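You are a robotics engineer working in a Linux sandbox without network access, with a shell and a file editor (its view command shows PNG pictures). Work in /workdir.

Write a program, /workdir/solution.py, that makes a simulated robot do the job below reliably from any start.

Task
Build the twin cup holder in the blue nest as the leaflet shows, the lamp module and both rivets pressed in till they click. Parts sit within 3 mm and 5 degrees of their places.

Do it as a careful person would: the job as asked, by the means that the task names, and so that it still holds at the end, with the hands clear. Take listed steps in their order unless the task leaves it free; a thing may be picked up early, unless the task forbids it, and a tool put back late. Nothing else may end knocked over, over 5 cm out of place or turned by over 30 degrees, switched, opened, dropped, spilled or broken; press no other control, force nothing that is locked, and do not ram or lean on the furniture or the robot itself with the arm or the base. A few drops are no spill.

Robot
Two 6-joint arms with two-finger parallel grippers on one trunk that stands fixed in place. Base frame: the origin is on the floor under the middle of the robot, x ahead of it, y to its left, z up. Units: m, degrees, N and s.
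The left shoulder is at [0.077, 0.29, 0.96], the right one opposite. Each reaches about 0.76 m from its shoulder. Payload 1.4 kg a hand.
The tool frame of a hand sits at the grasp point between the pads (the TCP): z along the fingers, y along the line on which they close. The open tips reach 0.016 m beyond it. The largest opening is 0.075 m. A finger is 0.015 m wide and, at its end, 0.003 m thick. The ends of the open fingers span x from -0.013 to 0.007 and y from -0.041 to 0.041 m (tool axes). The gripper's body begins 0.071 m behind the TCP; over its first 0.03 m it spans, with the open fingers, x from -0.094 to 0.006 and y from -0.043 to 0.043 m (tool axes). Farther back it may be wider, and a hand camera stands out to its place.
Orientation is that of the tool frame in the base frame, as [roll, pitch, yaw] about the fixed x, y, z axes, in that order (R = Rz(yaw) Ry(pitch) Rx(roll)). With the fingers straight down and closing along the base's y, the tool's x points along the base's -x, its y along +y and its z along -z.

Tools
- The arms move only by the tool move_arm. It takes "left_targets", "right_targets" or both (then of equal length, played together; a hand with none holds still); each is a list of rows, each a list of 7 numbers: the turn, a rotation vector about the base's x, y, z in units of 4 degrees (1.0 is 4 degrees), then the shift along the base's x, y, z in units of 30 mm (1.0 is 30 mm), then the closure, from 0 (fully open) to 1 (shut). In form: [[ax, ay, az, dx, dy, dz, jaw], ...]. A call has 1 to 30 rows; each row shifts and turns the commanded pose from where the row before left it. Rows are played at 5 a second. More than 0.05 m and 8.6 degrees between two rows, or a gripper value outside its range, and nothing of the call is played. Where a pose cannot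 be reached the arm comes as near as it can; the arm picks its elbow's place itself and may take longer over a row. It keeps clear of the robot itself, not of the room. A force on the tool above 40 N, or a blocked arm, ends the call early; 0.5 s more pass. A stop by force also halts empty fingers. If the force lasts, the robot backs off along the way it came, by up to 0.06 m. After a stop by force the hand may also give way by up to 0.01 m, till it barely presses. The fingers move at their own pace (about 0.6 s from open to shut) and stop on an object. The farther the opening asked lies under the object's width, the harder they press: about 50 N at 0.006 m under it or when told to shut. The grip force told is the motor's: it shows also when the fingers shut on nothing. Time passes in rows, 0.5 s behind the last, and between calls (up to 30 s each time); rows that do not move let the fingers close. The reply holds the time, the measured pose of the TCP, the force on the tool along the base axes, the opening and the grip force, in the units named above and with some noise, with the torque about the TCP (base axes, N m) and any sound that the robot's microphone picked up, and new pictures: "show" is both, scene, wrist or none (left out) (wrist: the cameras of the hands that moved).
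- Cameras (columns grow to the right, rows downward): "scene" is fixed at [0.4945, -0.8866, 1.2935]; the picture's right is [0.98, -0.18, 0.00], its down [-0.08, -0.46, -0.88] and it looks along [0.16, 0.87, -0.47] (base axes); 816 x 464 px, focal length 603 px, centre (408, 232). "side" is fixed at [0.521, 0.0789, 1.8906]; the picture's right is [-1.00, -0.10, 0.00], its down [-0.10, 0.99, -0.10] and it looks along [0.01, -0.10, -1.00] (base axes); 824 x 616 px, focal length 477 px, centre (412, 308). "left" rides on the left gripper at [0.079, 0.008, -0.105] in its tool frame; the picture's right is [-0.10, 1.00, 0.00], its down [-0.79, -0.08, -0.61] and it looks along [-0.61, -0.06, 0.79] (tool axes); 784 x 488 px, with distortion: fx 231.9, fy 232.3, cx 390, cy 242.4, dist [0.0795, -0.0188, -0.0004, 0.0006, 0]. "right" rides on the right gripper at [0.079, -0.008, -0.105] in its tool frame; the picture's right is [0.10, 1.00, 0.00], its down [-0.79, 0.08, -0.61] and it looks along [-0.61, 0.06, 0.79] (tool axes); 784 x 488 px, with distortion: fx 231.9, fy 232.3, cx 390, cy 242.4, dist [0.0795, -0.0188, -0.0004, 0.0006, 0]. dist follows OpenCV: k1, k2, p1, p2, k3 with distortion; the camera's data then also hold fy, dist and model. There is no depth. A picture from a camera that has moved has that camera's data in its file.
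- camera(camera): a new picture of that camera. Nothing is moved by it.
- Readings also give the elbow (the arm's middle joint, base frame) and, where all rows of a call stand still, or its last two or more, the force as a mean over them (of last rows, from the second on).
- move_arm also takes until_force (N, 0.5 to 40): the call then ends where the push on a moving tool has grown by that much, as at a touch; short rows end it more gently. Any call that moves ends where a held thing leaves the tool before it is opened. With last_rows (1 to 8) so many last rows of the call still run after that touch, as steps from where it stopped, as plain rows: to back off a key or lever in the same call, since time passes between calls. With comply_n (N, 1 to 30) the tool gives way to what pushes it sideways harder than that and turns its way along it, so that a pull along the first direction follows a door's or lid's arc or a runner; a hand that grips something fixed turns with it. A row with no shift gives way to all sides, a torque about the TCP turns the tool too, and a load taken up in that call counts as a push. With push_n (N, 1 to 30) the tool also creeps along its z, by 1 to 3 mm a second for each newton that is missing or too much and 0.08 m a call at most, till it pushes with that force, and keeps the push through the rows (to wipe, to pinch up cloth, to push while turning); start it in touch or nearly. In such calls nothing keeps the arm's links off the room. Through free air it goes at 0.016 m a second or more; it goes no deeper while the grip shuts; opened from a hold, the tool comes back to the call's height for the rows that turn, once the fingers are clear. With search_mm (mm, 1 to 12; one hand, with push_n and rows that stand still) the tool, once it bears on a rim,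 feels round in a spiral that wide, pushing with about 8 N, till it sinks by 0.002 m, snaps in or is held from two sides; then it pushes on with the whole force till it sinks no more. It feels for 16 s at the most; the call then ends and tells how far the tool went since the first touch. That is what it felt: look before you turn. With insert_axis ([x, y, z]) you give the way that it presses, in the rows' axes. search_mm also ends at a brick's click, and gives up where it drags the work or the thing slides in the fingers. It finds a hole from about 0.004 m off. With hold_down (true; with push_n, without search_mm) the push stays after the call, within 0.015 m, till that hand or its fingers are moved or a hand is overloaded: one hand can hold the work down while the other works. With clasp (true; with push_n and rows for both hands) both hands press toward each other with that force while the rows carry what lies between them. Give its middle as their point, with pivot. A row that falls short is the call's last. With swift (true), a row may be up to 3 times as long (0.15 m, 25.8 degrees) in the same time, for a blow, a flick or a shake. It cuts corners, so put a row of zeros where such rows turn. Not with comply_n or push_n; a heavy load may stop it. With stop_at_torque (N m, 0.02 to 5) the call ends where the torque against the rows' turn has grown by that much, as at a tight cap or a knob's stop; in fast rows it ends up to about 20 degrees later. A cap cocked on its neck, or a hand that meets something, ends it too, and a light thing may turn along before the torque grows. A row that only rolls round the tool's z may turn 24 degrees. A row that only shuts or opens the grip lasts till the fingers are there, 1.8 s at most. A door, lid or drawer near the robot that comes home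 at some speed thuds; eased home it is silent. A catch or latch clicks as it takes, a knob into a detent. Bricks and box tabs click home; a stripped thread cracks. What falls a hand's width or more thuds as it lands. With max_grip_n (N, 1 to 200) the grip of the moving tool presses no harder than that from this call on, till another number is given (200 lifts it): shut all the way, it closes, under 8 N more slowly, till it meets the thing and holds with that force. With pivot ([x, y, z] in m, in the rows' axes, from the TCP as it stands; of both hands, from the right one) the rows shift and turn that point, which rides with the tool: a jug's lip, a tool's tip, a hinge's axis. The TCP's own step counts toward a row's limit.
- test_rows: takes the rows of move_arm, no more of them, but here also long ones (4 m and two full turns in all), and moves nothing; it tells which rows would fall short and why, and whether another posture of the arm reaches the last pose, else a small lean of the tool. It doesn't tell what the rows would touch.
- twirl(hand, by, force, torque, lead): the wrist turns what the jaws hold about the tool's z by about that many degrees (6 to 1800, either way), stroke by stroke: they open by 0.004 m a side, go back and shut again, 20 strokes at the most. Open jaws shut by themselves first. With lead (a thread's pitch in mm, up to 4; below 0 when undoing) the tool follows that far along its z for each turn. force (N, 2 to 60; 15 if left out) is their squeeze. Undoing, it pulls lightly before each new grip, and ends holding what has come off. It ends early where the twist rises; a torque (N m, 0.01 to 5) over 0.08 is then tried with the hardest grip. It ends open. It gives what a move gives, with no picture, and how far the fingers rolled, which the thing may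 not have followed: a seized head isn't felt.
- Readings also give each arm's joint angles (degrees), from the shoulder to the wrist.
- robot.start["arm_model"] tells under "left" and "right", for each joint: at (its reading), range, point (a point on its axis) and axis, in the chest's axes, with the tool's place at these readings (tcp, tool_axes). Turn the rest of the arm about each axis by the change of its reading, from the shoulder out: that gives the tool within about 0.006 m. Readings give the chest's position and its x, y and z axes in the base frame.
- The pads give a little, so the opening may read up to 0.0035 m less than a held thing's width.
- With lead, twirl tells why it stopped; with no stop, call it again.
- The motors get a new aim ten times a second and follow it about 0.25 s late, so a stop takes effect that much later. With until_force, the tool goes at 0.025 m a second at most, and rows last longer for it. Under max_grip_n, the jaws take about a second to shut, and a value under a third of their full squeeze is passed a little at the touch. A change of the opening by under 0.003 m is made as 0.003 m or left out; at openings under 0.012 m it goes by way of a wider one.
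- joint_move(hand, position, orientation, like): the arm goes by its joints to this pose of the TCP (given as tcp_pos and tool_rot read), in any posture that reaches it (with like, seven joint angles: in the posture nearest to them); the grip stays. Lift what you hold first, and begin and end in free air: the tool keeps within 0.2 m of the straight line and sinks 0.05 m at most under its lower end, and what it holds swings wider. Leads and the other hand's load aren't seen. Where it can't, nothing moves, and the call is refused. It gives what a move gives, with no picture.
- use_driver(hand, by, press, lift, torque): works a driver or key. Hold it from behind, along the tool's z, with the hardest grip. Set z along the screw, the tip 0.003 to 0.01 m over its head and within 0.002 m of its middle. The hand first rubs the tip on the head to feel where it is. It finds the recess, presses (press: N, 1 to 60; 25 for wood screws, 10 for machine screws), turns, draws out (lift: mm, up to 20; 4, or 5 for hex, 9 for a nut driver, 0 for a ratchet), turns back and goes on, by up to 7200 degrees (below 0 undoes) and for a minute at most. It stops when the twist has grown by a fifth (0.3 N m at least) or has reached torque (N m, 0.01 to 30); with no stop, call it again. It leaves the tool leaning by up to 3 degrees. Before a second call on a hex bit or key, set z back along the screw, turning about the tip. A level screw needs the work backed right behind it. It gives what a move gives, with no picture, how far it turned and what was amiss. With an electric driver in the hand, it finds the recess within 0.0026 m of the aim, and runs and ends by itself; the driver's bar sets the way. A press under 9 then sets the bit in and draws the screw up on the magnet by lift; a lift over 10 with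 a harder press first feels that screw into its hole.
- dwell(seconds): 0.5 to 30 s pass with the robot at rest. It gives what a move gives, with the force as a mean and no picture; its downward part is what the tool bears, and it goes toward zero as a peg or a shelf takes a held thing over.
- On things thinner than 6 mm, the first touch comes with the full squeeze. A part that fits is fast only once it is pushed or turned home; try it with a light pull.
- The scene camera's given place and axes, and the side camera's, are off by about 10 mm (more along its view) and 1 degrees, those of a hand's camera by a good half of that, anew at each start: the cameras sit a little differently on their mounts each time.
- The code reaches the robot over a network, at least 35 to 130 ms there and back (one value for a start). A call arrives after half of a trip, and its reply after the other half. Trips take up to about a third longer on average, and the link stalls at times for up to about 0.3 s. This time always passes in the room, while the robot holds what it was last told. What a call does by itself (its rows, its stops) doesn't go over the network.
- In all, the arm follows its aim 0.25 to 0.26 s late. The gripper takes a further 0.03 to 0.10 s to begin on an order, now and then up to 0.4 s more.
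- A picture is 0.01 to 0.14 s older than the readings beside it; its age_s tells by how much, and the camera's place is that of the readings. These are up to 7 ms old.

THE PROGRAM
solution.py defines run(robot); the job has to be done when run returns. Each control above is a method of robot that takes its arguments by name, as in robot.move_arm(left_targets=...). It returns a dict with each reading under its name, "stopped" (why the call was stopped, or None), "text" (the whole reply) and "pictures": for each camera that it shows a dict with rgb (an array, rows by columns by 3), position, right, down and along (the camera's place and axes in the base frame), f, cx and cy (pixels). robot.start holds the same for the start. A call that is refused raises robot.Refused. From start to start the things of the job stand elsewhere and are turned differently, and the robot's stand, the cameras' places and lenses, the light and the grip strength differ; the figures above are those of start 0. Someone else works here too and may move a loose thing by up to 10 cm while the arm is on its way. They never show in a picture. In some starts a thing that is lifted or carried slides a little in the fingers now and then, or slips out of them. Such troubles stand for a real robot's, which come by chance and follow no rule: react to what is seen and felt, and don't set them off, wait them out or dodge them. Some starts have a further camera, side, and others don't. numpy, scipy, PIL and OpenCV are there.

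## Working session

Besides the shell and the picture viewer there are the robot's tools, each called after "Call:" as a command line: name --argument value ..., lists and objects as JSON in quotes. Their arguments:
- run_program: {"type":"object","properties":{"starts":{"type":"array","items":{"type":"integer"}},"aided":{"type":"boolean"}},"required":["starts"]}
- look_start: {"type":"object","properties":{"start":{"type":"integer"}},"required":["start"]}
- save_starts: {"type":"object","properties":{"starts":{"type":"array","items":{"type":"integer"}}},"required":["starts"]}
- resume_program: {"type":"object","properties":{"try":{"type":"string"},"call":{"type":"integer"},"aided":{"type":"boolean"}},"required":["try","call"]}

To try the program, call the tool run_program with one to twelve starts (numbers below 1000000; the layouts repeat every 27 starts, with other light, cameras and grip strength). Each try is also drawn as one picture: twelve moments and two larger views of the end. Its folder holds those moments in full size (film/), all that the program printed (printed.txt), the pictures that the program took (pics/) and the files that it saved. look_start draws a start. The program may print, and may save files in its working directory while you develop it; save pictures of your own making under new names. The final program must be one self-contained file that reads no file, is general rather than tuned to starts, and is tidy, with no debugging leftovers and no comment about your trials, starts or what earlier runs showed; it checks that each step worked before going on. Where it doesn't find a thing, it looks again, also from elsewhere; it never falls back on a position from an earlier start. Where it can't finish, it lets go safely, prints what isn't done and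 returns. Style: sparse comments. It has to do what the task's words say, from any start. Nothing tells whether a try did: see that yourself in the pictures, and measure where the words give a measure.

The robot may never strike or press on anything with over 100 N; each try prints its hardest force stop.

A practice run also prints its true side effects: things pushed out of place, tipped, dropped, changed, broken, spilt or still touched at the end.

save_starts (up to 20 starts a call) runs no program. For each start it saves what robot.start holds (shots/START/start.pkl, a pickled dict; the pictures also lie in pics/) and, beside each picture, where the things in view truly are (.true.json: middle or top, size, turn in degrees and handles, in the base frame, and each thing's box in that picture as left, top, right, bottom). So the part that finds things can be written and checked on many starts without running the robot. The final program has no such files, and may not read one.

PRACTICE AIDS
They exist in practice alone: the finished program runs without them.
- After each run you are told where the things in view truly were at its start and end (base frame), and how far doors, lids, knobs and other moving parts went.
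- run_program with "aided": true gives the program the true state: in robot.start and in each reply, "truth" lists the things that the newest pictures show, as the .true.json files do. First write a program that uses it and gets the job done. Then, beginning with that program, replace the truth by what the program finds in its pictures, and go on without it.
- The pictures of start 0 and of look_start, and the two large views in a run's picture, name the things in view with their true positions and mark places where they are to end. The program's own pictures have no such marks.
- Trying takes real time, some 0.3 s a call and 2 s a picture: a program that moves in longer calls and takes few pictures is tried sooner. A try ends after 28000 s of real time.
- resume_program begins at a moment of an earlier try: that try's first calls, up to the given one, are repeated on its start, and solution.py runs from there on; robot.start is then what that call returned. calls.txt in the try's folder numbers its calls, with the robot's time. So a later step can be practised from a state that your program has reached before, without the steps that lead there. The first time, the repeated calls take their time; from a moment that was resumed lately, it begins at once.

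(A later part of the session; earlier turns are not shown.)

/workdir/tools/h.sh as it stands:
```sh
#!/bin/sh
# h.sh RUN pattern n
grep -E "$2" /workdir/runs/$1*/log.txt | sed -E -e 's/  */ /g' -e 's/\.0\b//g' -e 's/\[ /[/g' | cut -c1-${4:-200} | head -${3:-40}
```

```bash
cd /workdir && tools/h.sh 035 "haul|down|contact" 6;  tools/h.sh 035 "nest at|CENTRE|\] in|\] out|STOP|LOST|BLOCK|GIVE|topped" 30
```

```text
[271 677s] down left [-16.86 -0.24 12.37 -0.1 -0.11 -0.06]
[272 679s] contact [-1.72 0.02 3.24] [-2.2 1.1 3.7]
[273 681s] haul [0 0 7] [0.72 0.67 0.55] [-7.4 2.5 2.8] [[0, 55, 1], [0, -55, -45]][[-1, 55, 1], [-1, -58, -1]][([0.462, 0.098], -90)]
[274 682s] haul [0. 3. 7.61] [3.32 0.48 0.93] [-10.7 2.6 3.7] [[0, 55, 1], [0, -55, -45]][[-1, 55, 1], [-1, -58, -1]][([0.462, 0.098], -90)]
[275 684s] haul [0. 3. 9.] [3.12 0.28 0.84] [-12.5 1.9 4.6] [[0, 55, 1], [0, -55, -45]][[-1, 55, 1], [-1, -58, -1]][([0.462, 0.098], -90)]
[276 685s] haul [0.69 3. 10.33] [2.32 0.29 0.35] [-13.3 0.2 5.1] [[1, 55, 1], [0, -55, -45]][[-1, 55, 1], [0, -58, -1]][([0.463, 0.098], -90)]
[293 713s] nest at [614.58 92.12 740. 0. 0. 0.38]
[295 722s] LOST nest
[298 732s] nest at [615.8 92.06 740. 0. 0. 0.25]
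[299 737s] STOPPED stopped in row 9 (left hand): the force on the tool passed its limit at 40 N (the readings are from after the stop); the commanded pose is now the measured one
[299 737s] TEXT ['stopped in row 9 (left hand): the force on the tool passed its limit at 40 N (the readings are from after the stop); the commanded pose is now the measured one']
[299 737s] BLOCKED
[302 746s] nest at [622.51 88.36 740. 0. 0. 0.02]
[303 752s] LOST nest
[306 762s] nest at [620.95 88.53 740. 0. 0. 0.13]
[307 768s] STOPPED stopped in row 8 (left hand): the force on the tool passed its limit at 40 N (the readings are from after the stop); the commanded pose is now the measured one
[307 768s] TEXT ['stopped in row 8 (left hand): the force on the tool passed its limit at 40 N (the readings are from after the stop); the commanded pose is now the measured one']
[307 768s] BLOCKED
[310 777s] nest at [622.06 88.25 740. 0. 0. 0.49]
[312 789s] LOST nest
[315 801s] nest at [653.94 83.74 740. 0. 0. -11.97]
[315 801s] GIVEUP GiveUp('a ring lies off centre')
```

```bash
cd /workdir && ls && wc -l src/*.py && cat go.sh mk.sh && cat src/g_job.py
```

```text
__pycache__
dev
go.sh
mk.sh
old
pics
runs
shots
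solution.py
src
start0
tools
v
  154 src/a_geom.py
  139 src/b_models.py
  316 src/c_vision.py
  212 src/d_arm.py
  221 src/e_cell.py
  108 src/f_plan.py
  518 src/g_job.py
 1668 total
#!/bin/sh
# go.sh RUN CALL UPTO : builds the dev solution that resumes from that run's checkpoint (RUN '-' = from the start)
cd /workdir
./mk.sh ${4:-t4}
if [ "$1" = "-" ]; then echo "FROM=None;UPTO=$3" >> solution.py; else f=$(ls /workdir/runs/$1*/ck/$(printf %03d $2)_*); echo "FROM='$f';UPTO=$3" >> solution.py; echo $f; fi
#!/bin/sh
# mk.sh [dev file]: builds solution.py
cd /workdir
if [ -n "$1" ]; then cat src/*.py dev/harness.py dev/$1.py > solution.py; else cat src/*.py > solution.py; fi
python3 -m py_compile solution.py


def level(T, height):
    return place(*T[:2, 3] / MM, height / MM, yaw_of(T))


def towards(T, goal, shift, turn):
    """The pose that lies at most so many millimetres and degrees from T on the way to the goal."""
    way, angle = (goal[:3, 3] - T[:3, 3]) / MM, yaw_of(inv(T) @ goal)
    way *= min(1, shift / max(norm(way), 1e-6))
    return place(*way) @ T @ place(yaw=np.clip(angle, -turn, turn))


def astray(part, T):
    """How far (mm) the part's corners lie sideways from where they would be at the pose T."""
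    return norm((apply(part.T, part.mesh.V) - apply(T, part.mesh.V))[:, :2]).max() / MM


def height_over(part, T):
    return (inv(T) @ part.T)[2, 3] / MM


def nearest_turn(part, T):
    """The pose T, turned by the part's symmetry to match the part best."""
    return min((T @ turn for turn in KINDS[part.name].turns), key=lambda to: abs(yaw_of(inv(to) @ part.T)))


def sits_at(part, T):
    off, slack = inv(nearest_turn(part, T)) @ part.T, KINDS[part.name].slack
    turned = part.name == "mat" and abs(yaw_of(off)) > 4
    return norm(off[:2, 3]) < 2 * slack * MM and off[2, 3] < slack * MM and lean_of(off) < 2 * slack and not turned


def stands_in(part, T):
    """Whether the part has entered its seat, home or not."""
    return astray(part, nearest_turn(part, T)) < 6 and height_over(part, T) < KINDS[part.name].caught


class Handling(Cell):
    """Finding, taking and letting go."""

    def park(self, hand):
        goal = tool_pose((330, hand.side * 380, 980), 0, 10)
        if norm((goal - hand.tool.T)[:3, 3]) > 40 * MM:
            hand.travel(goal)

    def make_way(self, hand):
        for other in self.hands:
            if other is not hand:
                self.park(other)
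        self.anchor(hand)

    def withdraw(self, hand):
        """Takes the hand straight up from whatever it was doing."""
        hand.lead = SENSE * LAG
        if hand.held is None and hand.closure > 0.99:
            hand.open_to(hand.gap + 8)
            hand.pause(2)
        hand.rise(max(15, (CLEAR_Z + hand.hang() - hand.tool.T[2, 3]) / MM))
        self.play(touching=True)

    def overlook(self, hand, T, k):
        """A picture of a place from the k-th viewpoint."""
        x, y, _ = T[:3, 3] / MM
        back, aside, up = ((30, 0, 930), (80, 70, 950), (90, -60, 990), (0, 40, 990))[k]
        point = np.array([np.clip(x - back, 290, 470), hand.side * max(hand.side * y + aside, 20), up])
        views = [tool_pose(point - [shy, 0, 0], np.arctan2(y - point[1], 250) / DEG, tilt)
                 for shy in (0, 30, 60) for tilt in (12, 22, 32)]
        self.make_way(hand)
        if hand.held is None:
            hand.open_to(75)
        hand.travel(views[np.minimum(hand.room(views), 15).argmax()])
        hand.pause(2)
        return self.picture(hand)

    def seek_nest(self, hand):
        for k in range(4):
            view = self.overlook(hand, self.nest.T, k)
            self.fit_scene(hand, view, [body for tray in self.trays.values() for body in self.around(tray)])
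            if self.find_nest(view):
                say('nest at', tw(self.nest.T))
                return
        raise GiveUp("the nest was not found again")

    def seek(self, hand, part, seat):
        """Looks for a part in its seat, at its last known place and wherever near it may have come to rest."""
        part.hang_on(min([self.nest, *self.trays.values()],
                         key=lambda base: norm(apply(base.T, base.mesh.V.mean(0)) - part.T[:3, 3])))
        last, others = part.T, [body for body in self.scenery() if body is not part]
        turn = (30, 6) if len(KINDS[part.name].turns) <= 2 else (0, 1)
        trials = Relief(others).resting(part.mesh, level(last, TABLE_Z) @ grid(x=(120, 4), y=(120, 4), yaw=turn))
        for k in range(4):
            part.local = place(z=-500)
            try:
                view = self.overlook(hand, last, k)
                self.fit_scene(hand, view, others)
            finally:
                part.local = inv(part.parent.T) @ last
            state, guesses = self.belief.state(), [inv(part.parent.T) @ nearest_turn(part, seat), part.local]
            guesses += self.belief.sweep(view, [part], part, inv(part.T) @ trials, 3, 5)
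            count, share = self.belief.likeliest(view, part, guesses, spread((5, 5, 3), (3, 3, 6)), WIDE).agreement(part)
            say('NOTE seek', part.name, count, share, tw(inv(last) @ part.T), 'ERR', err(part, self.nest))
            if share > 0.5 and not self.mistaken(part):
                return
            self.belief.restore(state)
        raise GiveUp(f"a {part.name} was not found again")

    def hover(self, hand, thing, hold, heights):
        """Brings the tool down to each height over its pose `hold` on the thing, watching the thing."""
        hand.travel(raised(thing.T @ hold, heights[0] + 22))
        for height in heights + heights[-1:] * 3:
            hand.settle(raised(thing.T @ hold, height))
            outline = self.look(hand, thing)
            if outline.agreement(thing)[1] < 0.5 and thing is not self.nest:
                outline = self.belief.likeliest(outline.view, thing, [thing.local], spread((3, 3, 1), (1, 1, 3)))
            count, share = outline.agreement(*self.around(thing))
            if share < 0.35 and count > 10 or self.mistaken(thing):
                raise Lost(thing)
            miss = norm((hand.tool.T - raised(thing.T @ hold, heights[-1]))[:3, 3]) / MM
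            say('fetch miss', miss, hand.lead)
            if miss < 2:
                return
        if miss > 6:
            raise Blocked()

    def descend(self, hand, goal):
        """Goes straight down to the goal from a settled pose over it."""
        hand.plunge(goal)
        self.play(touching=True)
        say('at part', tw(inv(goal) @ hand.tool.T))
        for _ in range(2):
            if (hand.tool.T - goal)[2, 3] > 2.5 * MM:
                hand.top_up(goal)
                self.play(touching=True)
                say('topped', tw(inv(goal) @ hand.tool.T))
        if (hand.tool.T - goal)[2, 3] > 4.5 * MM:
            raise Blocked()

    def fetch(self, hand, part, grip, tilt):
        """Lowers the open fingers round a part and grips it."""
        hold, over = grip_pose(grip, tilt), part.mesh.V[:, 2].max() / MM - grip[2] + 4
        self.make_way(hand)
        hand.open_to(grip[4] + KINDS[part.name].play)
        self.hover(hand, part, hold, (over + 32, over))
        self.descend(hand, part.T @ hold)
        hand.open_to(0)
        hand.pause(2)
        self.play(touching=True)
        say('gap', hand.gap)
        if abs(hand.gap + 0.7 - grip[4]) > min(3, grip[4] / 2):
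            raise Lost(part)
        hand.grip.local, ideal = pose(PAD), inv(hold @ pose(PAD))
        off = twist(part.pose_in(hand.grip) @ inv(ideal)) * [1, 0, 1, 0, 1, 0]
        hand.take(part, pose(off[:3], off[3:]) @ ideal)
        self.belief.reset(part, spread(0, 0))
        self.belief.reset(hand.grip, spread((1, 0.5, 1), (0.7, 2, 0.7)))

    def let_go(self, hand, parent, play=7):
        part = hand.release(parent)
        self.belief.reset(part, spread(1.5, 2))
        hand.bear(hand.q, np.zeros(3))
        hand.pause()
        hand.open_to(hand.gap + play + 1 + 2 * (part.name in ("mat", "plate")))
        hand.pause(2)
        self.play(touching=True)
        hand.rise(45)


class Fitting(Handling):
    """Putting parts into their seats."""

    def shake(self, hand, goal):
        """Bears lightly down on the held part while circling, so that it finds its way in."""
        q = hand.solve([goal], hand.q)[0][0]
        hand.bear(q, np.array([0, 0, -4]))
        for angle in np.arange(12) * 60 * DEG:
            hand.bear(q, np.array([1.2 * np.cos(angle), 1.2 * np.sin(angle), -4]), 1)
        hand.bear(q, np.array([0, 0, -3]), 1)
        self.play(touching=True)

    def lower(self, hand, parent, seat, nudge):
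        """Lines the held part up over its seat and puts it in; tells whether it went in."""
        part, kind = hand.held, KINDS[hand.held.name]

        def over(height):
            return raised(parent.T @ seat @ nudge, height) @ hand.tool.pose_in(part)

        hand.settle(over(kind.entry + 32))
        self.look(hand, parent)
        for k in range(7):
            hand.settle(over(kind.entry + 5))
            self.look(hand, parent)
            say('place miss', astray(part, parent.T @ seat @ nudge).round(2), tw(inv(parent.T @ seat) @ part.T), hand.lead, 'grip', tw(inv(pose(PAD)) @ hand.grip.local), 'ERR', err(part, parent))
            if astray(part, parent.T @ seat @ nudge) < 0.9 + 0.15 * k:
                break
        if astray(part, parent.T @ seat @ nudge) > 4:
            return False
        hand.plunge(over(-1))
        self.play(touching=True)
        say('plunged', tw(inv(parent.T @ seat) @ part.T))
        if height_over(part, parent.T @ seat) > 1.5 and part.name not in ("ring", "plate"):
            self.shake(hand, over(height_over(part, parent.T @ seat) - 2))
            say('shaken', tw(inv(parent.T @ seat) @ part.T))
        self.look(hand, parent)
        say('seen', tw(inv(parent.T @ seat) @ part.T), 'ERR', err(part, parent))
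        return stands_in(part, parent.T @ seat)

    def insert(self, hand, parent, seat):
        """Carries the held part to a seat and tries it there, a little aside if need be; tells whether it went in."""
        hand.rise(30)
        hand.travel(raised(parent.T @ seat, KINDS[hand.held.name].entry + 54) @ hand.tool.pose_in(hand.held))
        for x, y in ((0, 0), (0, 0), (-1.3, 0), (1.3, 0), (0, 1.3), (0, -1.3)):
            if self.lower(hand, parent, seat, place(x, y)):
                return True
            hand.rise(25)
        return False

    def put_back(self, hand):
        """Sets the held part down where it was taken from."""
        part, (parent, local) = hand.held, hand.picked_at
        say('NOTE put back', part.name)
        try:
            placed = self.insert(hand, parent, local)
        except (Lost, Blocked):
            if hand.held is None:
                raise
            placed = False
        if not placed:
            over = raised(parent.T @ local, KINDS[part.name].entry + 5) @ hand.tool.pose_in(part)
            hand.travel(raised(over, 22))
            hand.settle(over)
            self.play(touching=True)
            hand.plunge(parent.T @ local @ hand.tool.pose_in(part))
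            self.play(touching=True)
        self.let_go(hand, parent)

    def press(self, hand, goal, forces):
        """Presses straight down, harder and harder, till there is a click."""
        q, clicks = hand.solve([goal], hand.q)[0][0], self.clicks
        for force in forces:
            hand.bear(q, np.array([0, 0, -force]))
            stopped = self.play(touching=True)["stopped"]
            say('press', force, hand.force, hand.last - hand.q, tw(inv(goal) @ hand.tool.T))
            if stopped or self.clicks > clicks:
                break
        hand.bear(hand.q, np.array([0, 0, -1]))
        self.play(touching=True)

    def tamp(self, hand, part, seat):
        """Presses a part that stands in its hole home with the shut fingertips."""
        top = part.mesh.V[:, 2].max() / MM
        holds = [inv(part.T) @ pose(part.T[:3, 3]) @ grip_pose((2, 0, top, 0, 0), tilt) for tilt in TILTS]
        hold = holds[np.minimum(hand.room([part.T @ hold for hold in holds]), 10).argmax()]
        say('NOTE tamp', part.name)
        self.make_way(hand)
        hand.open_to(0)
        self.hover(hand, part, hold, (20, 4))
        hand.plunge(part.T @ hold)
        self.press(hand, nearest_turn(part, seat) @ hold, FORCES if part.name in SNAPPING else FORCES[:2])
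        self.belief.reset(part, spread(1.5, 2))
        hand.rise(45)

    def inspect(self, hand, part, seat):
        """Sees where a part that was let go has come to rest."""
        outline = self.look(hand, part.parent)
        if outline.agreement(part)[1] < 0.6 or not sits_at(part, seat):
            guesses = [inv(part.parent.T) @ nearest_turn(part, seat), part.local]
            outline = self.belief.likeliest(outline.view, part, guesses, spread(1, 1.5))
        count, share = outline.agreement(part)
        say('RESULT', part.name, tw(inv(seat) @ part.T), count, share)
        if share < 0.35 and count > 15:
            raise Lost(part)

    def deliver(self, hand, parent, seat, clicks):
        """Takes the held part to its seat and leaves it there, or else where it came from."""
        part = hand.held
        if not self.insert(hand, parent, seat):
            self.put_back(hand)
            return
        if part.name in SNAPPING and self.clicks == clicks:
            self.press(hand, parent.T @ seat @ hand.tool.pose_in(part), FORCES)
            self.look(hand, parent)
        self.let_go(hand, parent)
        self.inspect(hand, part, parent.T @ seat)

    def choose(self, owner, parts, seat):
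        """The hand and part that suit a seat best, with the grip, the tilt and the turns at both ends."""
        relief, options = Relief(self.scenery()), []
        for hand in sorted(self.hands, key=lambda hand: hand is not owner):
            for part in parts:
                if not options or min(option[0] for option in options) > 8:
                    options.append((*choose_grip(hand, part, seat, relief), hand, part))
        cost, *choice = min(options, key=lambda option: option[0])
        say('INSTALL', parts[0].name, choice[4].name, cost, choice[0], choice[1], yaw_of(choice[2]), yaw_of(choice[3]))
        if cost > 50:
            raise GiveUp(f"a {parts[0].name} lies where it cannot be taken")
        return choice

    def install(self, hand, parts, parent, seat):
        """Fits one of these like parts, going on till it is seen in its seat or has clicked; returns it."""
        name, part, clicks, trouble, tamps = parts[0].name, None, self.clicks, None, 0
        for _ in range(24):
            try:
                if trouble is not None:
                    self.recover(hand, trouble, part, parent.T @ seat)
                    trouble = None
                if hand.held is not None:
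                    self.deliver(hand, parent, seat, clicks)
                elif part and (self.clicks > clicks if name in SNAPPING else sits_at(part, parent.T @ seat)):
                    part.hang_on(parent)
                    return part
                elif part and name in TAMPED and stands_in(part, parent.T @ seat):
                    if tamps == 3:
                        break
                    tamps += 1
                    hand = min(self.hands, key=lambda hand: norm((hand.links[0] - part.T)[:2, 3]))
                    self.tamp(hand, part, parent.T @ seat)
                    self.inspect(hand, part, parent.T @ seat)
                else:
                    grip, tilt, turn, twirl, hand, part = self.choose(hand, [part] if part else parts, parent.T @ seat)
                    part.local, seat = part.local @ turn, seat @ twirl
                    self.fetch(hand, part, grip, tilt)
            except (Lost, Blocked) as error:
                say(why())
                trouble = trouble if isinstance(trouble, Lost) and isinstance(error, Blocked) else error
        raise GiveUp(f"a {name} could not be fitted")

    def recover(self, hand, trouble, part, seat):
        """Gets the hands clear and looks for whatever went missing."""
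        for each in self.hands if isinstance(trouble, Blocked) else [hand]:
            self.withdraw(each)
        if isinstance(trouble, Blocked):
            self.anchor(hand)
        elif trouble.thing is part:
            self.seek(hand, part, seat)
        else:
            self.seek_nest(hand)


class Job(Fitting):
    def __init__(self, robot):
        super().__init__(robot)
        self.housing, self.home, self.fitted = self.parts("housing")[0], None, []

    def drag(self, hand, goal):
        """Slides the gripped nest along the table."""
        hold, force = hand.tool.pose_in(self.nest), 11
        heading = unit((goal - self.nest.T)[:3, 3])
        for _ in range(20):
            here = level(self.nest.T, TABLE_Z)
            way = (goal - here)[:3, 3]
            say('slide', tw(here), force, hand.last - hand.q, tw(inv(here @ hold) @ hand.tool.T), hand.force)
            if way @ heading < 8 * MM:
                break
            target = towards(here, goal, 35, abs(yaw_of(inv(here) @ goal)) * 45 * MM / norm(way)) @ hold
            hand.bear(hand.solve([target], hand.q)[0][0], force * (unit(way) + [0, 0, 0.55]), 5)
            if self.play(touching=True)["stopped"]:
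                break
            force = np.clip(force + 0.1 * (target - hand.tool.T)[:3, 3] @ unit(way) / MM, 5, 20)

    def shove(self, hand, hold, goal):
        """Slides the nest with fingertips that straddle its edge, pushing as hard as it takes."""
        start, way = self.nest.T, (goal - self.nest.T)[:3, 3] / MM
        done, stride, push = 0, 0, 7
        for _ in range(40):
            target = place(*(done + stride) * unit(way)) @ start @ hold
            hand.bear(hand.solve([target], hand.q)[0][0], push * unit(way) + [0, 0, -3.5], 4)
            stopped = self.play(touching=True)["stopped"]
            short = (target - hand.tool.T)[:3, 3] / MM
            gained = max(stride - short @ unit(way), 0)
            done += gained
            self.nest.local = place(*done * unit(way)) @ start
            say('haul', np.array([done, stride, push]), short, hand.force, extra())
            if stopped or done > norm(way) - 4 or abs(short[2]) > 7 or push == 22 and gained < 1:
                return
            stride = min(2 * gained + 3, 15, norm(way) - done)
            push = np.clip(push + min(0.3 * (short @ unit(way) - 2), 1.5) + (gained < 2), 2, 22)

    def draw_nest(self):
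        """Draws the nest to the table's front, where the hands can work on it from above."""
        corners = [apply(self.trays[h].T, np.array([TRAY_FRONT, -h.side * TRAY_SIDE, 0]) * MM) for h in self.hands]
        x, y, _ = np.mean(corners, 0) / MM
        goal, self.home = place(max(440, x + 25), y, TABLE_Z / MM), level(self.nest.T, TABLE_Z)
        for _ in range(8):
            off = inv(goal) @ self.nest.T
            if off[0, 3] < 20 * MM and abs(off[1, 3]) < 30 * MM and abs(yaw_of(off)) < 8:
                break
            relief = Relief(self.scenery())
            options = [(*choose_grip(hand, self.nest, goal, relief)[:3], hand) for hand in self.hands]
            cost, grip, tilt, hand = min(options, key=lambda option: option[0])
            say('nest', hand.name, cost, grip, tilt, tw(goal))
            if cost > 50:
                break
            try:
                self.fetch(hand, self.nest, grip, tilt)
                # As it slides, the nest turns square to the jaws.
                self.nest.local = self.nest.local @ place(yaw=grip[3])
                self.drag(hand, goal)
                self.let_go(hand, None, 18)
            except (Lost, Blocked):
                say(why())
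                self.withdraw(hand)
            self.seek_nest(hand)
        if self.nest.T[0, 3] > goal[0, 3] + 60 * MM:
            raise GiveUp("the nest could not be brought within reach")

    def return_nest(self):
        """Pushes the nest back to where it stood, one finger on its top and the other on its front face."""
        for _ in range(6):
            if self.home is None or norm((self.home - self.nest.T)[:2, 3]) < 36 * MM:
                return
            goal = place(-20) @ self.home
            x, y, _ = (inv(self.nest.T) @ goal)[:3, 3]
            edge = 1 - NEST_X, -NEST_X * np.clip(y / max(x, MM), -0.5, 0.5), NEST_TOP + 0.5
            holds = {hand: tool_pose(edge, 0, 54) @ place(yaw=90 * hand.side) for hand in self.hands}
            hand = max(holds, key=lambda hand: hand.room([self.nest.T @ holds[hand], goal @ holds[hand]]).min())
            hold = holds[hand]
            try:
                self.make_way(hand)
                hand.open_to(13)
                self.hover(hand, self.nest, hold @ place(z=-20), (105, 45, 0))
                say('down', hand.name, tw(inv(self.nest.T) @ hand.tool.T @ inv(hold)))
                hand.glide((self.nest.T @ hold @ place(z=-3) - hand.tool.T)[:3, 3] / MM)
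                self.play(touching=True)
                say('contact', (inv(self.nest.T) @ hand.tool.T - hold)[:3, 3] / MM, hand.force)
                self.shove(hand, hold, goal)
                hand.bear(hand.solve([self.nest.T @ hold @ place(z=-28)], hand.q)[0][0], np.zeros(3), 4)
                hand.slide(self.nest.T @ place(-45, 0, 100) @ hold)
                self.play(touching=True)
            except (Lost, Blocked):
                say(why())
                self.withdraw(hand)
            self.seek_nest(hand)
        if norm((self.home - self.nest.T)[:2, 3]) > 48 * MM:
            raise GiveUp("the nest is not back in its place")

    def centre(self, hand, ring, seat):
        """Brushes a ring outwards with the shut fingertips, till the edge of the plate's hole stops them."""
        holds = [self.housing.local @ seat @ grip_pose((11, hand.side * 18, -2.5, hand.side * azimuth, 0), tilt)
                 for tilt in TILTS[TILTS > 20] for azimuth in (12, 0)]
        hold = holds[np.minimum(hand.room([self.nest.T @ hold for hold in holds]), 8).argmax()]
        self.make_way(hand)
        for k in range(5):
            try:
                hand.open_to(0)
                self.belief.reset(ring, on_table(2, 0))
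                self.hover(hand, self.nest, hold, (58, 29))
                say('CENTRE', hand.name, 180 - lean_of(hand.tool.T), tw(inv(seat) @ ring.local)[:3], extra())
                if norm((inv(seat) @ ring.local)[:2, 3]) < (1.7 + 0.25 * k) * MM:
                    hand.rise(45)
                    return
                self.descend(hand, self.nest.T @ hold)
                say('in', (inv(self.housing.T @ seat) @ hand.tool.T @ pose(PAD))[:3, 3] / MM)
                for way in (17 + k, -12):
                    hand.glide(way * hand.side * self.nest.T[:3, 1])
                    self.play(touching=True)
                    say('out', (inv(self.housing.T @ seat) @ hand.tool.T @ pose(PAD))[:3, 3] / MM, hand.force, extra())
                hand.rise(45)
                self.play(touching=True)
            except (Lost, Blocked):
                say(why())
                self.withdraw(hand)
                self.seek_nest(hand)
        raise GiveUp("a ring lies off centre")

    def centre_rings(self):
        """Undoes the creep of the rings that comes of sliding the nest."""
        if len(self.fitted) == len(self.steps()):
            for (hand, name, _, seat), part in zip(self.steps(), self.fitted):
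                if name == "ring":
                    self.centre(hand, part, seat)

    def steps(self):
        """The leaflet's order of work."""
        left, right = self.hands
        steps = [(left, "housing", self.nest, place(z=RECESS_Z))]
        for name in ("mat", "finger", "lamp", "ring", "plate", "rivet"):
            for hand in [right] if name in ("lamp", "plate") else self.hands:
                steps += [(hand, name, self.housing, seat) for seat in seats(hand.side)[name]]
        return steps

    def step(self, hand, name, parent, seat):
        parts = [part for part in dict.fromkeys(self.kits[hand] + self.parts(name))
                 if part.name == name and part not in self.fitted]
        self.fitted.append(self.install(hand, parts, parent, seat))

    def build(self):
        self.survey()
        self.draw_nest()
        for step in self.steps():
            self.step(*step)

    def free_hands(self):
        for hand in self.hands:
            if hand.held is not None:
                self.put_back(hand)
            self.withdraw(hand)

    def stand_clear(self):
        for hand in self.hands:
            self.park(hand)
        self.play(touching=True)


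def run(robot):
    job, troubles = Job(robot), []
    for stage in (job.build, job.free_hands, job.return_nest, job.centre_rings, job.stand_clear):
        try:
            stage()
        except (GiveUp, Lost, Blocked, robot.Refused) as trouble:
            say('GIVEUP', repr(trouble))
            troubles.append(str(trouble))
            for hand in job.hands:
                hand.resync()
    missing = [name for _, name, _, _ in job.steps()[len(job.fitted):]]
    if missing:
        troubles.append("not fitted: " + ", ".join(missing))
    print("Not done: " + "; ".join(troubles) if troubles else "The cup holder is built.")
```

```bash
cd /workdir && ls runs/035_start22 && ls runs/035_start22/fit | head -30 && cat runs/035_start22/printed.txt | cut -c1-220 | head -60
```

```text
calls.txt
film
film.png
fit
log.txt
pics
printed.txt
solution.py
truth.txt
001.jpg
001.pkl
002.jpg
002.pkl
003.jpg
003.pkl
004.jpg
004.pkl
005.jpg
005.pkl
006.jpg
006.pkl
007.jpg
007.pkl
008.jpg
008.pkl
009.jpg
009.pkl
010.jpg
010.pkl
011.jpg
011.pkl
012.jpg
012.pkl
013.jpg
013.pkl
014.jpg
014.pkl
015.jpg
015.pkl
Not done: a ring lies off centre
```

```bash
cd /workdir && cat runs/035_start22/log.txt | cut -c1-260 | grep -v haul | head -80; tail -n +260 runs/035_start22/calls.txt | cut -c1-200 | tail -40
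```

```text
[268 669s] fit 1 0.4s nest:178/0.75/1.8 mat:16/0.82/1.9 ring:56/0.71/1.5 rivet:40/0.95/0.6 finger:26/0.47/1.2 housing:88/0.62/1.7 ring:32/0.78/0.9 rivet:36/0.95/1.6 finger:5/0.75/1.4 finger:7/0.27/1.1 plate:390/0.96/1.1
[268 669s] fetch miss 106.189669540583 [ 0.2   0.61  0.43 -0.58  0.52  0.47]
[269 672s] fit 2 0.4s nest:161/0.82/1.1 ring:57/0.59/1.3 rivet:26/0.93/1.2 finger:11/0.73/1.2 housing:86/0.58/1.1 ring:37/0.78/1.1 rivet:37/0.85/1.2 plate:355/0.90/1.2
[269 672s] fetch miss 44.65311784772593 [ 0.17  0.62  0.52 -0.73  0.54  0.5 ]
[270 675s] fit 3 0.4s nest:138/0.84/0.7 ring:14/0.45/0.8 rivet:25/0.93/0.8 housing:16/0.38/0.7 rivet:34/0.94/0.7 plate:295/0.85/0.8
[270 675s] fetch miss 3.880145025925238 [ 0.28  0.6   0.22 -0.61  0.68  0.43]
[271 677s] fit 4 0.3s nest:134/0.87/0.3 ring:17/0.31/0.4 rivet:20/0.82/0.4 housing:17/0.35/0.4 rivet:28/0.93/0.4 plate:303/0.93/0.4
[271 677s] fetch miss 0.8794783403384168 [ 0.24  0.66  0.18 -0.6   0.67  0.42]
[271 677s] down left [-16.86  -0.24  12.37  -0.1   -0.11  -0.06]
[272 679s] contact [-1.72  0.02  3.24] [-2.2  1.1  3.7]
[293 713s] fit 5 0.2s tray:212/0.92/3.1 tray:391/0.99/3.1
[293 713s] fit 6 0.7s nest:236/0.00/4.3 mat:5/0.17/6.1 ring:26/0.10/6.1 rivet:32/0.00/5.7 finger:5/0.00/7.9 finger:14/0.00/6.6 housing:159/0.03/4.3 ring:31/0.11/3.4 rivet:13/0.52/3.2 finger:15/0.00/5.4 plate:308/0.07/4.3
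[293 713s] fit 7 0.3s nest:176/0.30/1.8 ring:18/0.65/1.4 rivet:23/0.92/1.3 finger:13/0.70/1.1 housing:65/0.42/1.8 ring:18/0.82/2.2 rivet:35/0.95/2.1 finger:13/0.65/1.7 plate:331/0.89/1.7
[293 713s] fit 8 0.4s nest:176/0.30/13.7 ring:18/0.65/14.3 rivet:23/0.92/16.9 finger:13/0.70/17.2 housing:66/0.43/13.7 ring:18/0.82/14.6 rivet:35/0.95/10.6 finger:13/0.65/17.5 plate:331/0.89/13.7
[293 713s] fit 9 0.5s nest:177/0.09/5.9 ring:18/0.16/6.9 rivet:25/0.00/2.8 finger:3/0.00/9.7 housing:60/0.13/6.0 ring:18/0.16/7.8 rivet:35/0.00/9.0 finger:17/0.00/4.2 plate:323/0.49/5.9
[293 713s] nest at [614.58  92.12 740.     0.     0.     0.38]
[295 722s] fit 10 0.9s nest:34/0.33/3.4 mat:38/0.03/3.3 ring:34/0.05/3.3 rivet:24/0.15/3.0 finger:6/0.00/3.2 finger:10/0.00/3.3 housing:140/0.01/3.3 mat:7/0.11/3.3 ring:70/0.01/2.9 rivet:3/0.04/2.7 finger:22/0.00/3.1 finger:7/0.03/3.3 plate:464/0.07/2.9
[295 722s] fit 11 0.5s nest:3/0.00/2.5 mat:23/0.12/2.5 ring:35/0.04/3.3 rivet:27/0.06/3.6 finger:17/0.00/2.7 finger:17/0.00/2.8 housing:45/0.02/2.6 mat:14/0.05/2.8 ring:74/0.01/3.5 rivet:19/0.00/3.8 finger:24/0.00/3.1 finger:7/0.02/2.9 plate:387/0.09/3.5
[295 722s] fit 12 0.4s nest:24/0.00/2.8 mat:26/0.00/3.4 ring:34/0.04/3.4 rivet:26/0.21/2.7 finger:12/0.00/3.9 finger:19/0.00/3.0 housing:92/0.01/2.8 mat:6/0.03/2.2 ring:68/0.08/2.3 rivet:17/0.00/3.1 finger:22/0.00/1.8 plate:454/0.07/2.9
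[295 722s] fit 13 0.5s nest:211/0.01/7.3 mat:12/0.07/8.0 ring:32/0.14/7.1 rivet:40/0.12/6.6 finger:10/0.00/7.7 housing:159/0.04/7.2 ring:46/0.27/5.8 rivet:35/0.03/6.2 finger:9/0.00/5.5 finger:4/0.00/6.8 plate:456/0.13/6.5
[295 722s] fit 14 0.6s nest:240/0.01/3.2 mat:15/0.00/3.2 ring:28/0.23/3.3 rivet:40/0.14/2.7 finger:5/0.00/3.1 finger:11/0.00/3.0 housing:159/0.07/3.1 ring:39/0.22/2.7 rivet:33/0.11/3.0 finger:17/0.00/2.9 finger:9/0.00/2.8 plate:461/0.11/2.7
[295 722s] fit 15 0.5s nest:205/0.01/8.1 mat:14/0.00/8.8 ring:66/0.34/6.9 rivet:41/0.26/7.5 finger:7/0.00/8.5 housing:165/0.02/8.0 ring:38/0.16/6.7 rivet:31/0.07/7.2 finger:11/0.00/6.4 finger:5/0.00/7.6 plate:482/0.15/7.4
[295 722s] LOST nest
[298 732s] fit 16 0.2s tray:191/0.89/1.4 tray:361/0.98/3.6
[298 732s] fit 17 0.6s nest:220/0.00/2.1 mat:19/0.09/1.8 ring:63/0.06/2.0 rivet:32/0.00/1.4 finger:12/0.00/3.0 finger:17/0.00/0.2 housing:146/0.04/2.1 mat:28/0.18/3.9 ring:48/0.16/3.8 rivet:3/0.19/3.3 finger:9/0.00/5.5 finger:24/0.00/2.6 plate:453/0.02/2.1
[298 732s] fit 18 0.4s nest:196/0.43/2.4 mat:14/0.24/2.5 ring:24/0.22/3.2 rivet:32/0.94/2.3 finger:6/0.66/2.6 finger:15/0.69/2.5 housing:78/0.35/2.4 mat:25/0.51/2.3 ring:32/0.34/2.2 rivet:31/0.91/2.2 finger:4/0.71/2.2 finger:15/0.62/2.4 plate:442/0.96/2.3
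[298 732s] fit 19 0.6s nest:196/0.32/11.3 mat:14/0.10/17.2 ring:35/0.44/16.7 rivet:33/0.94/8.1 finger:7/0.11/23.0 finger:15/0.44/12.1 housing:69/0.35/11.3 mat:23/0.55/8.4 ring:32/0.33/8.3 rivet:32/0.68/15.3 finger:4/0.71/10.6 finger:15/0.63/4.2 plate:451/0.77/
[298 732s] fit 20 0.4s nest:196/0.40/9.3 mat:15/0.24/14.0 ring:37/0.48/14.2 rivet:32/0.94/14.4 finger:5/0.66/19.8 finger:21/0.45/16.5 housing:76/0.37/9.3 mat:25/0.51/9.6 ring:32/0.34/9.5 rivet:31/0.91/5.0 finger:4/0.71/13.9 finger:15/0.62/14.5 plate:443/0.96/9
[298 732s] nest at [615.8   92.06 740.     0.     0.     0.25]
[299 737s] STOPPED stopped in row 9 (left hand): the force on the tool passed its limit at 40 N (the readings are from after the stop); the commanded pose is now the measured one
[299 737s] TEXT ['stopped in row 9 (left hand): the force on the tool passed its limit at 40 N (the readings are from after the stop); the commanded pose is now the measured one']
[299 737s] BLOCKED
[302 746s] fit 21 0.2s tray:214/0.93/2.7 tray:382/0.99/3.1
[302 746s] fit 22 0.7s nest:235/0.00/3.9 ring:18/0.02/3.7 rivet:32/0.06/6.7 finger:4/0.03/6.9 finger:14/0.00/6.5 housing:156/0.00/3.9 ring:34/0.07/7.7 rivet:4/0.07/2.5 finger:15/0.00/8.4 plate:333/0.09/3.9
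[302 746s] fit 23 0.3s nest:173/0.67/3.8 ring:25/0.48/3.0 rivet:23/0.92/3.7 finger:13/0.63/3.9 housing:74/0.59/3.8 ring:13/0.63/3.5 rivet:35/0.95/3.6 finger:10/0.70/3.7 plate:322/0.88/3.7
[302 746s] nest at [622.51  88.36 740.     0.     0.     0.02]
[303 752s] fit 24 0.6s nest:257/0.57/1.3 mat:15/0.04/1.4 ring:16/0.03/1.3 rivet:10/0.28/1.1 finger:4/0.00/1.3 housing:177/0.00/1.3 ring:43/0.01/1.1 rivet:7/0.18/1.1 finger:17/0.00/1.0 finger:7/0.00/1.2 plate:349/0.08/1.2
[303 752s] fit 25 0.5s nest:269/0.01/5.7 mat:5/0.00/5.6 ring:32/0.13/4.7 rivet:39/0.02/4.8 housing:146/0.05/5.7 ring:20/0.09/5.3 rivet:21/0.06/5.5 finger:10/0.00/5.6 finger:3/0.00/5.1 plate:367/0.17/5.2
[303 752s] fit 26 0.4s nest:260/0.01/3.8 mat:7/0.07/3.7 ring:18/0.18/2.9 rivet:40/0.00/2.5 housing:156/0.04/3.7 ring:20/0.20/3.1 rivet:16/0.16/3.4 finger:11/0.00/3.5 finger:3/0.02/3.0 plate:347/0.22/3.0
[303 752s] fit 27 0.4s nest:283/0.26/1.9 mat:6/0.00/1.8 ring:53/0.29/1.5 rivet:39/0.00/2.0 finger:10/0.00/1.8 finger:3/0.00/1.9 housing:197/0.01/1.9 ring:28/0.14/2.0 rivet:25/0.07/2.0 finger:12/0.00/2.0 finger:3/0.00/1.9 plate:449/0.12/2.0
[303 752s] fit 28 0.5s nest:282/0.01/7.2 mat:5/0.00/6.9 ring:37/0.46/5.8 rivet:39/0.02/5.7 finger:7/0.00/6.6 housing:159/0.01/7.1 ring:21/0.10/6.5 rivet:23/0.00/6.8 finger:12/0.00/7.0 finger:3/0.01/6.3 plate:390/0.12/6.3
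[303 752s] fit 29 0.5s nest:272/0.28/1.8 mat:8/0.03/1.8 ring:30/0.33/1.6 rivet:39/0.02/2.0 finger:3/0.00/1.8 finger:3/0.07/1.9 housing:199/0.03/1.9 ring:36/0.15/2.1 rivet:22/0.07/2.0 finger:10/0.00/2.1 plate:411/0.13/2.0
[303 752s] LOST nest
[306 762s] fit 30 0.3s tray:219/0.96/2.1 tray:384/0.99/2.2
[306 762s] fit 31 0.7s nest:233/0.01/6.1 mat:5/0.03/8.5 ring:26/0.22/8.7 rivet:33/0.00/7.9 finger:5/0.00/10.8 finger:14/0.00/9.1 housing:161/0.02/6.1 ring:26/0.10/4.8 rivet:16/0.32/4.7 finger:14/0.00/7.3 plate:288/0.09/6.1
[306 762s] fit 32 0.4s nest:179/0.40/1.1 ring:22/0.63/1.2 rivet:23/0.92/1.0 finger:13/0.70/1.0 housing:74/0.56/1.1 ring:14/0.64/1.1 rivet:35/0.95/1.0 finger:12/0.56/1.1 plate:314/0.90/1.0
[306 762s] fit 33 0.7s nest:180/0.12/4.7 ring:17/0.10/5.5 rivet:24/0.00/2.1 housing:63/0.17/4.7 mat:3/0.00/6.8 ring:17/0.21/6.7 rivet:31/0.03/7.4 finger:16/0.00/3.6 plate:315/0.46/4.7
[306 762s] fit 34 0.8s nest:178/0.18/13.9 ring:21/0.23/14.0 rivet:23/0.32/14.1 finger:14/0.12/14.1 housing:69/0.26/13.9 ring:13/0.58/14.0 rivet:35/0.11/13.8 finger:8/0.00/14.1 plate:320/0.63/13.9
[306 762s] nest at [620.95  88.53 740.     0.     0.     0.13]
[307 768s] STOPPED stopped in row 8 (left hand): the force on the tool passed its limit at 40 N (the readings are from after the stop); the commanded pose is now the measured one
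[307 768s] TEXT ['stopped in row 8 (left hand): the force on the tool passed its limit at 40 N (the readings are from after the stop); the commanded pose is now the measured one']
[307 768s] BLOCKED
[310 777s] fit 35 0.3s tray:219/0.96/2.0 tray:387/0.99/2.3
[310 777s] fit 36 0.7s nest:237/0.01/6.2 mat:4/0.00/7.4 ring:21/0.09/7.6 rivet:32/0.00/7.2 finger:4/0.01/8.6 finger:14/0.00/7.9 housing:153/0.03/6.2 ring:27/0.05/5.4 rivet:15/0.55/5.4 finger:15/0.00/6.8 plate:297/0.11/6.2
[310 777s] fit 37 0.5s nest:182/0.50/2.0 ring:24/0.82/0.8 rivet:23/0.92/2.0 finger:13/0.66/1.8 housing:75/0.59/2.0 ring:14/0.68/2.3 rivet:35/0.95/1.9 finger:12/0.58/2.2 plate:315/0.89/2.0
[310 777s] nest at [622.06  88.25 740.     0.     0.     0.49]
[311 784s] fit 38 0.7s nest:136/0.17/6.8 housing:36/0.13/6.6 ring:45/0.13/5.9 plate:97/0.00/5.7
[311 784s] fit 39 0.4s nest:181/0.55/10.7 housing:31/0.45/10.9 ring:40/0.38/12.3 finger:3/0.39/11.8 plate:124/0.89/12.4
[311 784s] fit 40 0.5s nest:184/0.51/2.5 housing:28/0.08/2.4 ring:47/0.54/2.0 finger:5/0.00/1.8 plate:117/0.51/2.3
[311 784s] fit 41 0.4s nest:181/0.55/14.1 housing:29/0.51/14.3 ring:41/0.39/15.9 finger:4/0.49/15.1 plate:125/0.88/16.1
[311 784s] fit 42 0.5s nest:183/0.50/5.1 housing:29/0.18/5.1 ring:47/0.54/4.8 finger:5/0.00/4.6 plate:117/0.51/5.0
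[311 784s] fit 43 0.4s nest:185/0.49/4.2 housing:28/0.11/4.1 ring:46/0.56/3.0 finger:6/0.00/3.1 plate:117/0.51/3.2
[311 784s] fetch miss 129.66224504046 [ 0.   -0.07  0.45 -5.    1.09  1.1 ]
[312 789s] fit 44 0.5s nest:295/0.00/0.7 ring:19/0.04/0.9 rivet:5/0.06/0.6 finger:4/0.04/0.7 housing:194/0.00/0.7 ring:17/0.04/0.6 rivet:8/0.01/0.7 finger:4/0.00/0.6 plate:289/0.05/0.7
[312 789s] fit 45 0.6s nest:327/0.07/3.5 ring:10/0.06/2.9 rivet:6/0.63/2.3 finger:5/0.00/2.9 housing:143/0.05/3.4 ring:10/0.02/2.8 rivet:9/0.09/3.0 plate:192/0.12/2.7
[312 789s] fit 46 0.5s nest:327/0.07/0.6 ring:10/0.10/1.4 rivet:7/0.11/1.4 finger:5/0.05/1.2 housing:151/0.04/0.6 ring:10/0.03/0.9 rivet:9/0.09/0.8 plate:202/0.09/1.0
[312 789s] fit 47 0.6s nest:354/0.02/1.6 housing:159/0.03/1.5 ring:29/0.14/1.4 rivet:9/0.10/1.5 plate:287/0.04/1.3
[312 789s] fit 48 0.5s nest:349/0.02/1.4 housing:148/0.06/1.4 ring:16/0.16/1.2 rivet:19/0.20/1.2 plate:260/0.08/1.5
[312 789s] fit 49 0.6s nest:336/0.02/1.9 ring:3/0.09/1.6 housing:180/0.04/1.9 ring:32/0.26/1.2 rivet:12/0.11/1.5 plate:286/0.08/1.4
[312 789s] LOST nest
[315 801s] fit 50 0.2s tray:216/0.94/2.0 tray:387/0.99/2.1
[315 801s] fit 51 0.5s nest:235/0.00/3.6 ring:26/0.22/5.4 rivet:23/0.04/5.7 finger:10/0.00/6.4 housing:131/0.04/3.6 ring:13/0.00/4.1 rivet:13/0.44/1.7 finger:4/0.00/6.0 finger:13/0.00/5.9 plate:285/0.09/3.6
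[315 801s] fit 52 0.3s nest:169/0.63/2.4 ring:28/0.78/2.8 rivet:20/0.77/2.3 finger:5/0.68/2.6 housing:75/0.64/2.4 ring:15/0.70/1.9 rivet:30/0.94/2.4 finger:14/0.60/2.1 plate:258/0.90/2.3
[315 801s] nest at [653.94  83.74 740.     0.     0.   -11.97]
[315 801s] GIVEUP GiveUp('a ring lies off centre')
277 686.6 s move_arm
278 688.1 s move_arm
279 689.6 s move_arm
280 691.0 s move_arm
281 692.5 s move_arm
282 694.1 s move_arm
283 695.6 s move_arm
284 697.0 s move_arm
285 698.5 s move_arm
286 699.9 s move_arm
287 701.4 s move_arm
288 703.0 s move_arm
289 704.4 s move_arm
290 705.9 s move_arm
291 708.5 s move_arm
292 709.3 s joint_move
293 713.4 s move_arm
294 717.6 s joint_move
295 721.5 s move_arm
296 727.9 s move_arm
297 728.8 s joint_move
298 731.5 s move_arm
299 737.4 s move_arm
300 741.3 s move_arm
301 742.2 s joint_move
302 745.6 s move_arm
303 752.0 s move_arm
304 757.6 s move_arm
305 758.5 s joint_move
306 761.5 s move_arm
307 768.1 s move_arm
308 772.4 s move_arm
309 773.3 s joint_move
310 776.6 s move_arm
311 783.5 s move_arm
312 789.3 s move_arm
313 796.9 s move_arm
314 797.8 s joint_move
315 801.1 s move_arm
316 805.4 s move_arm
```

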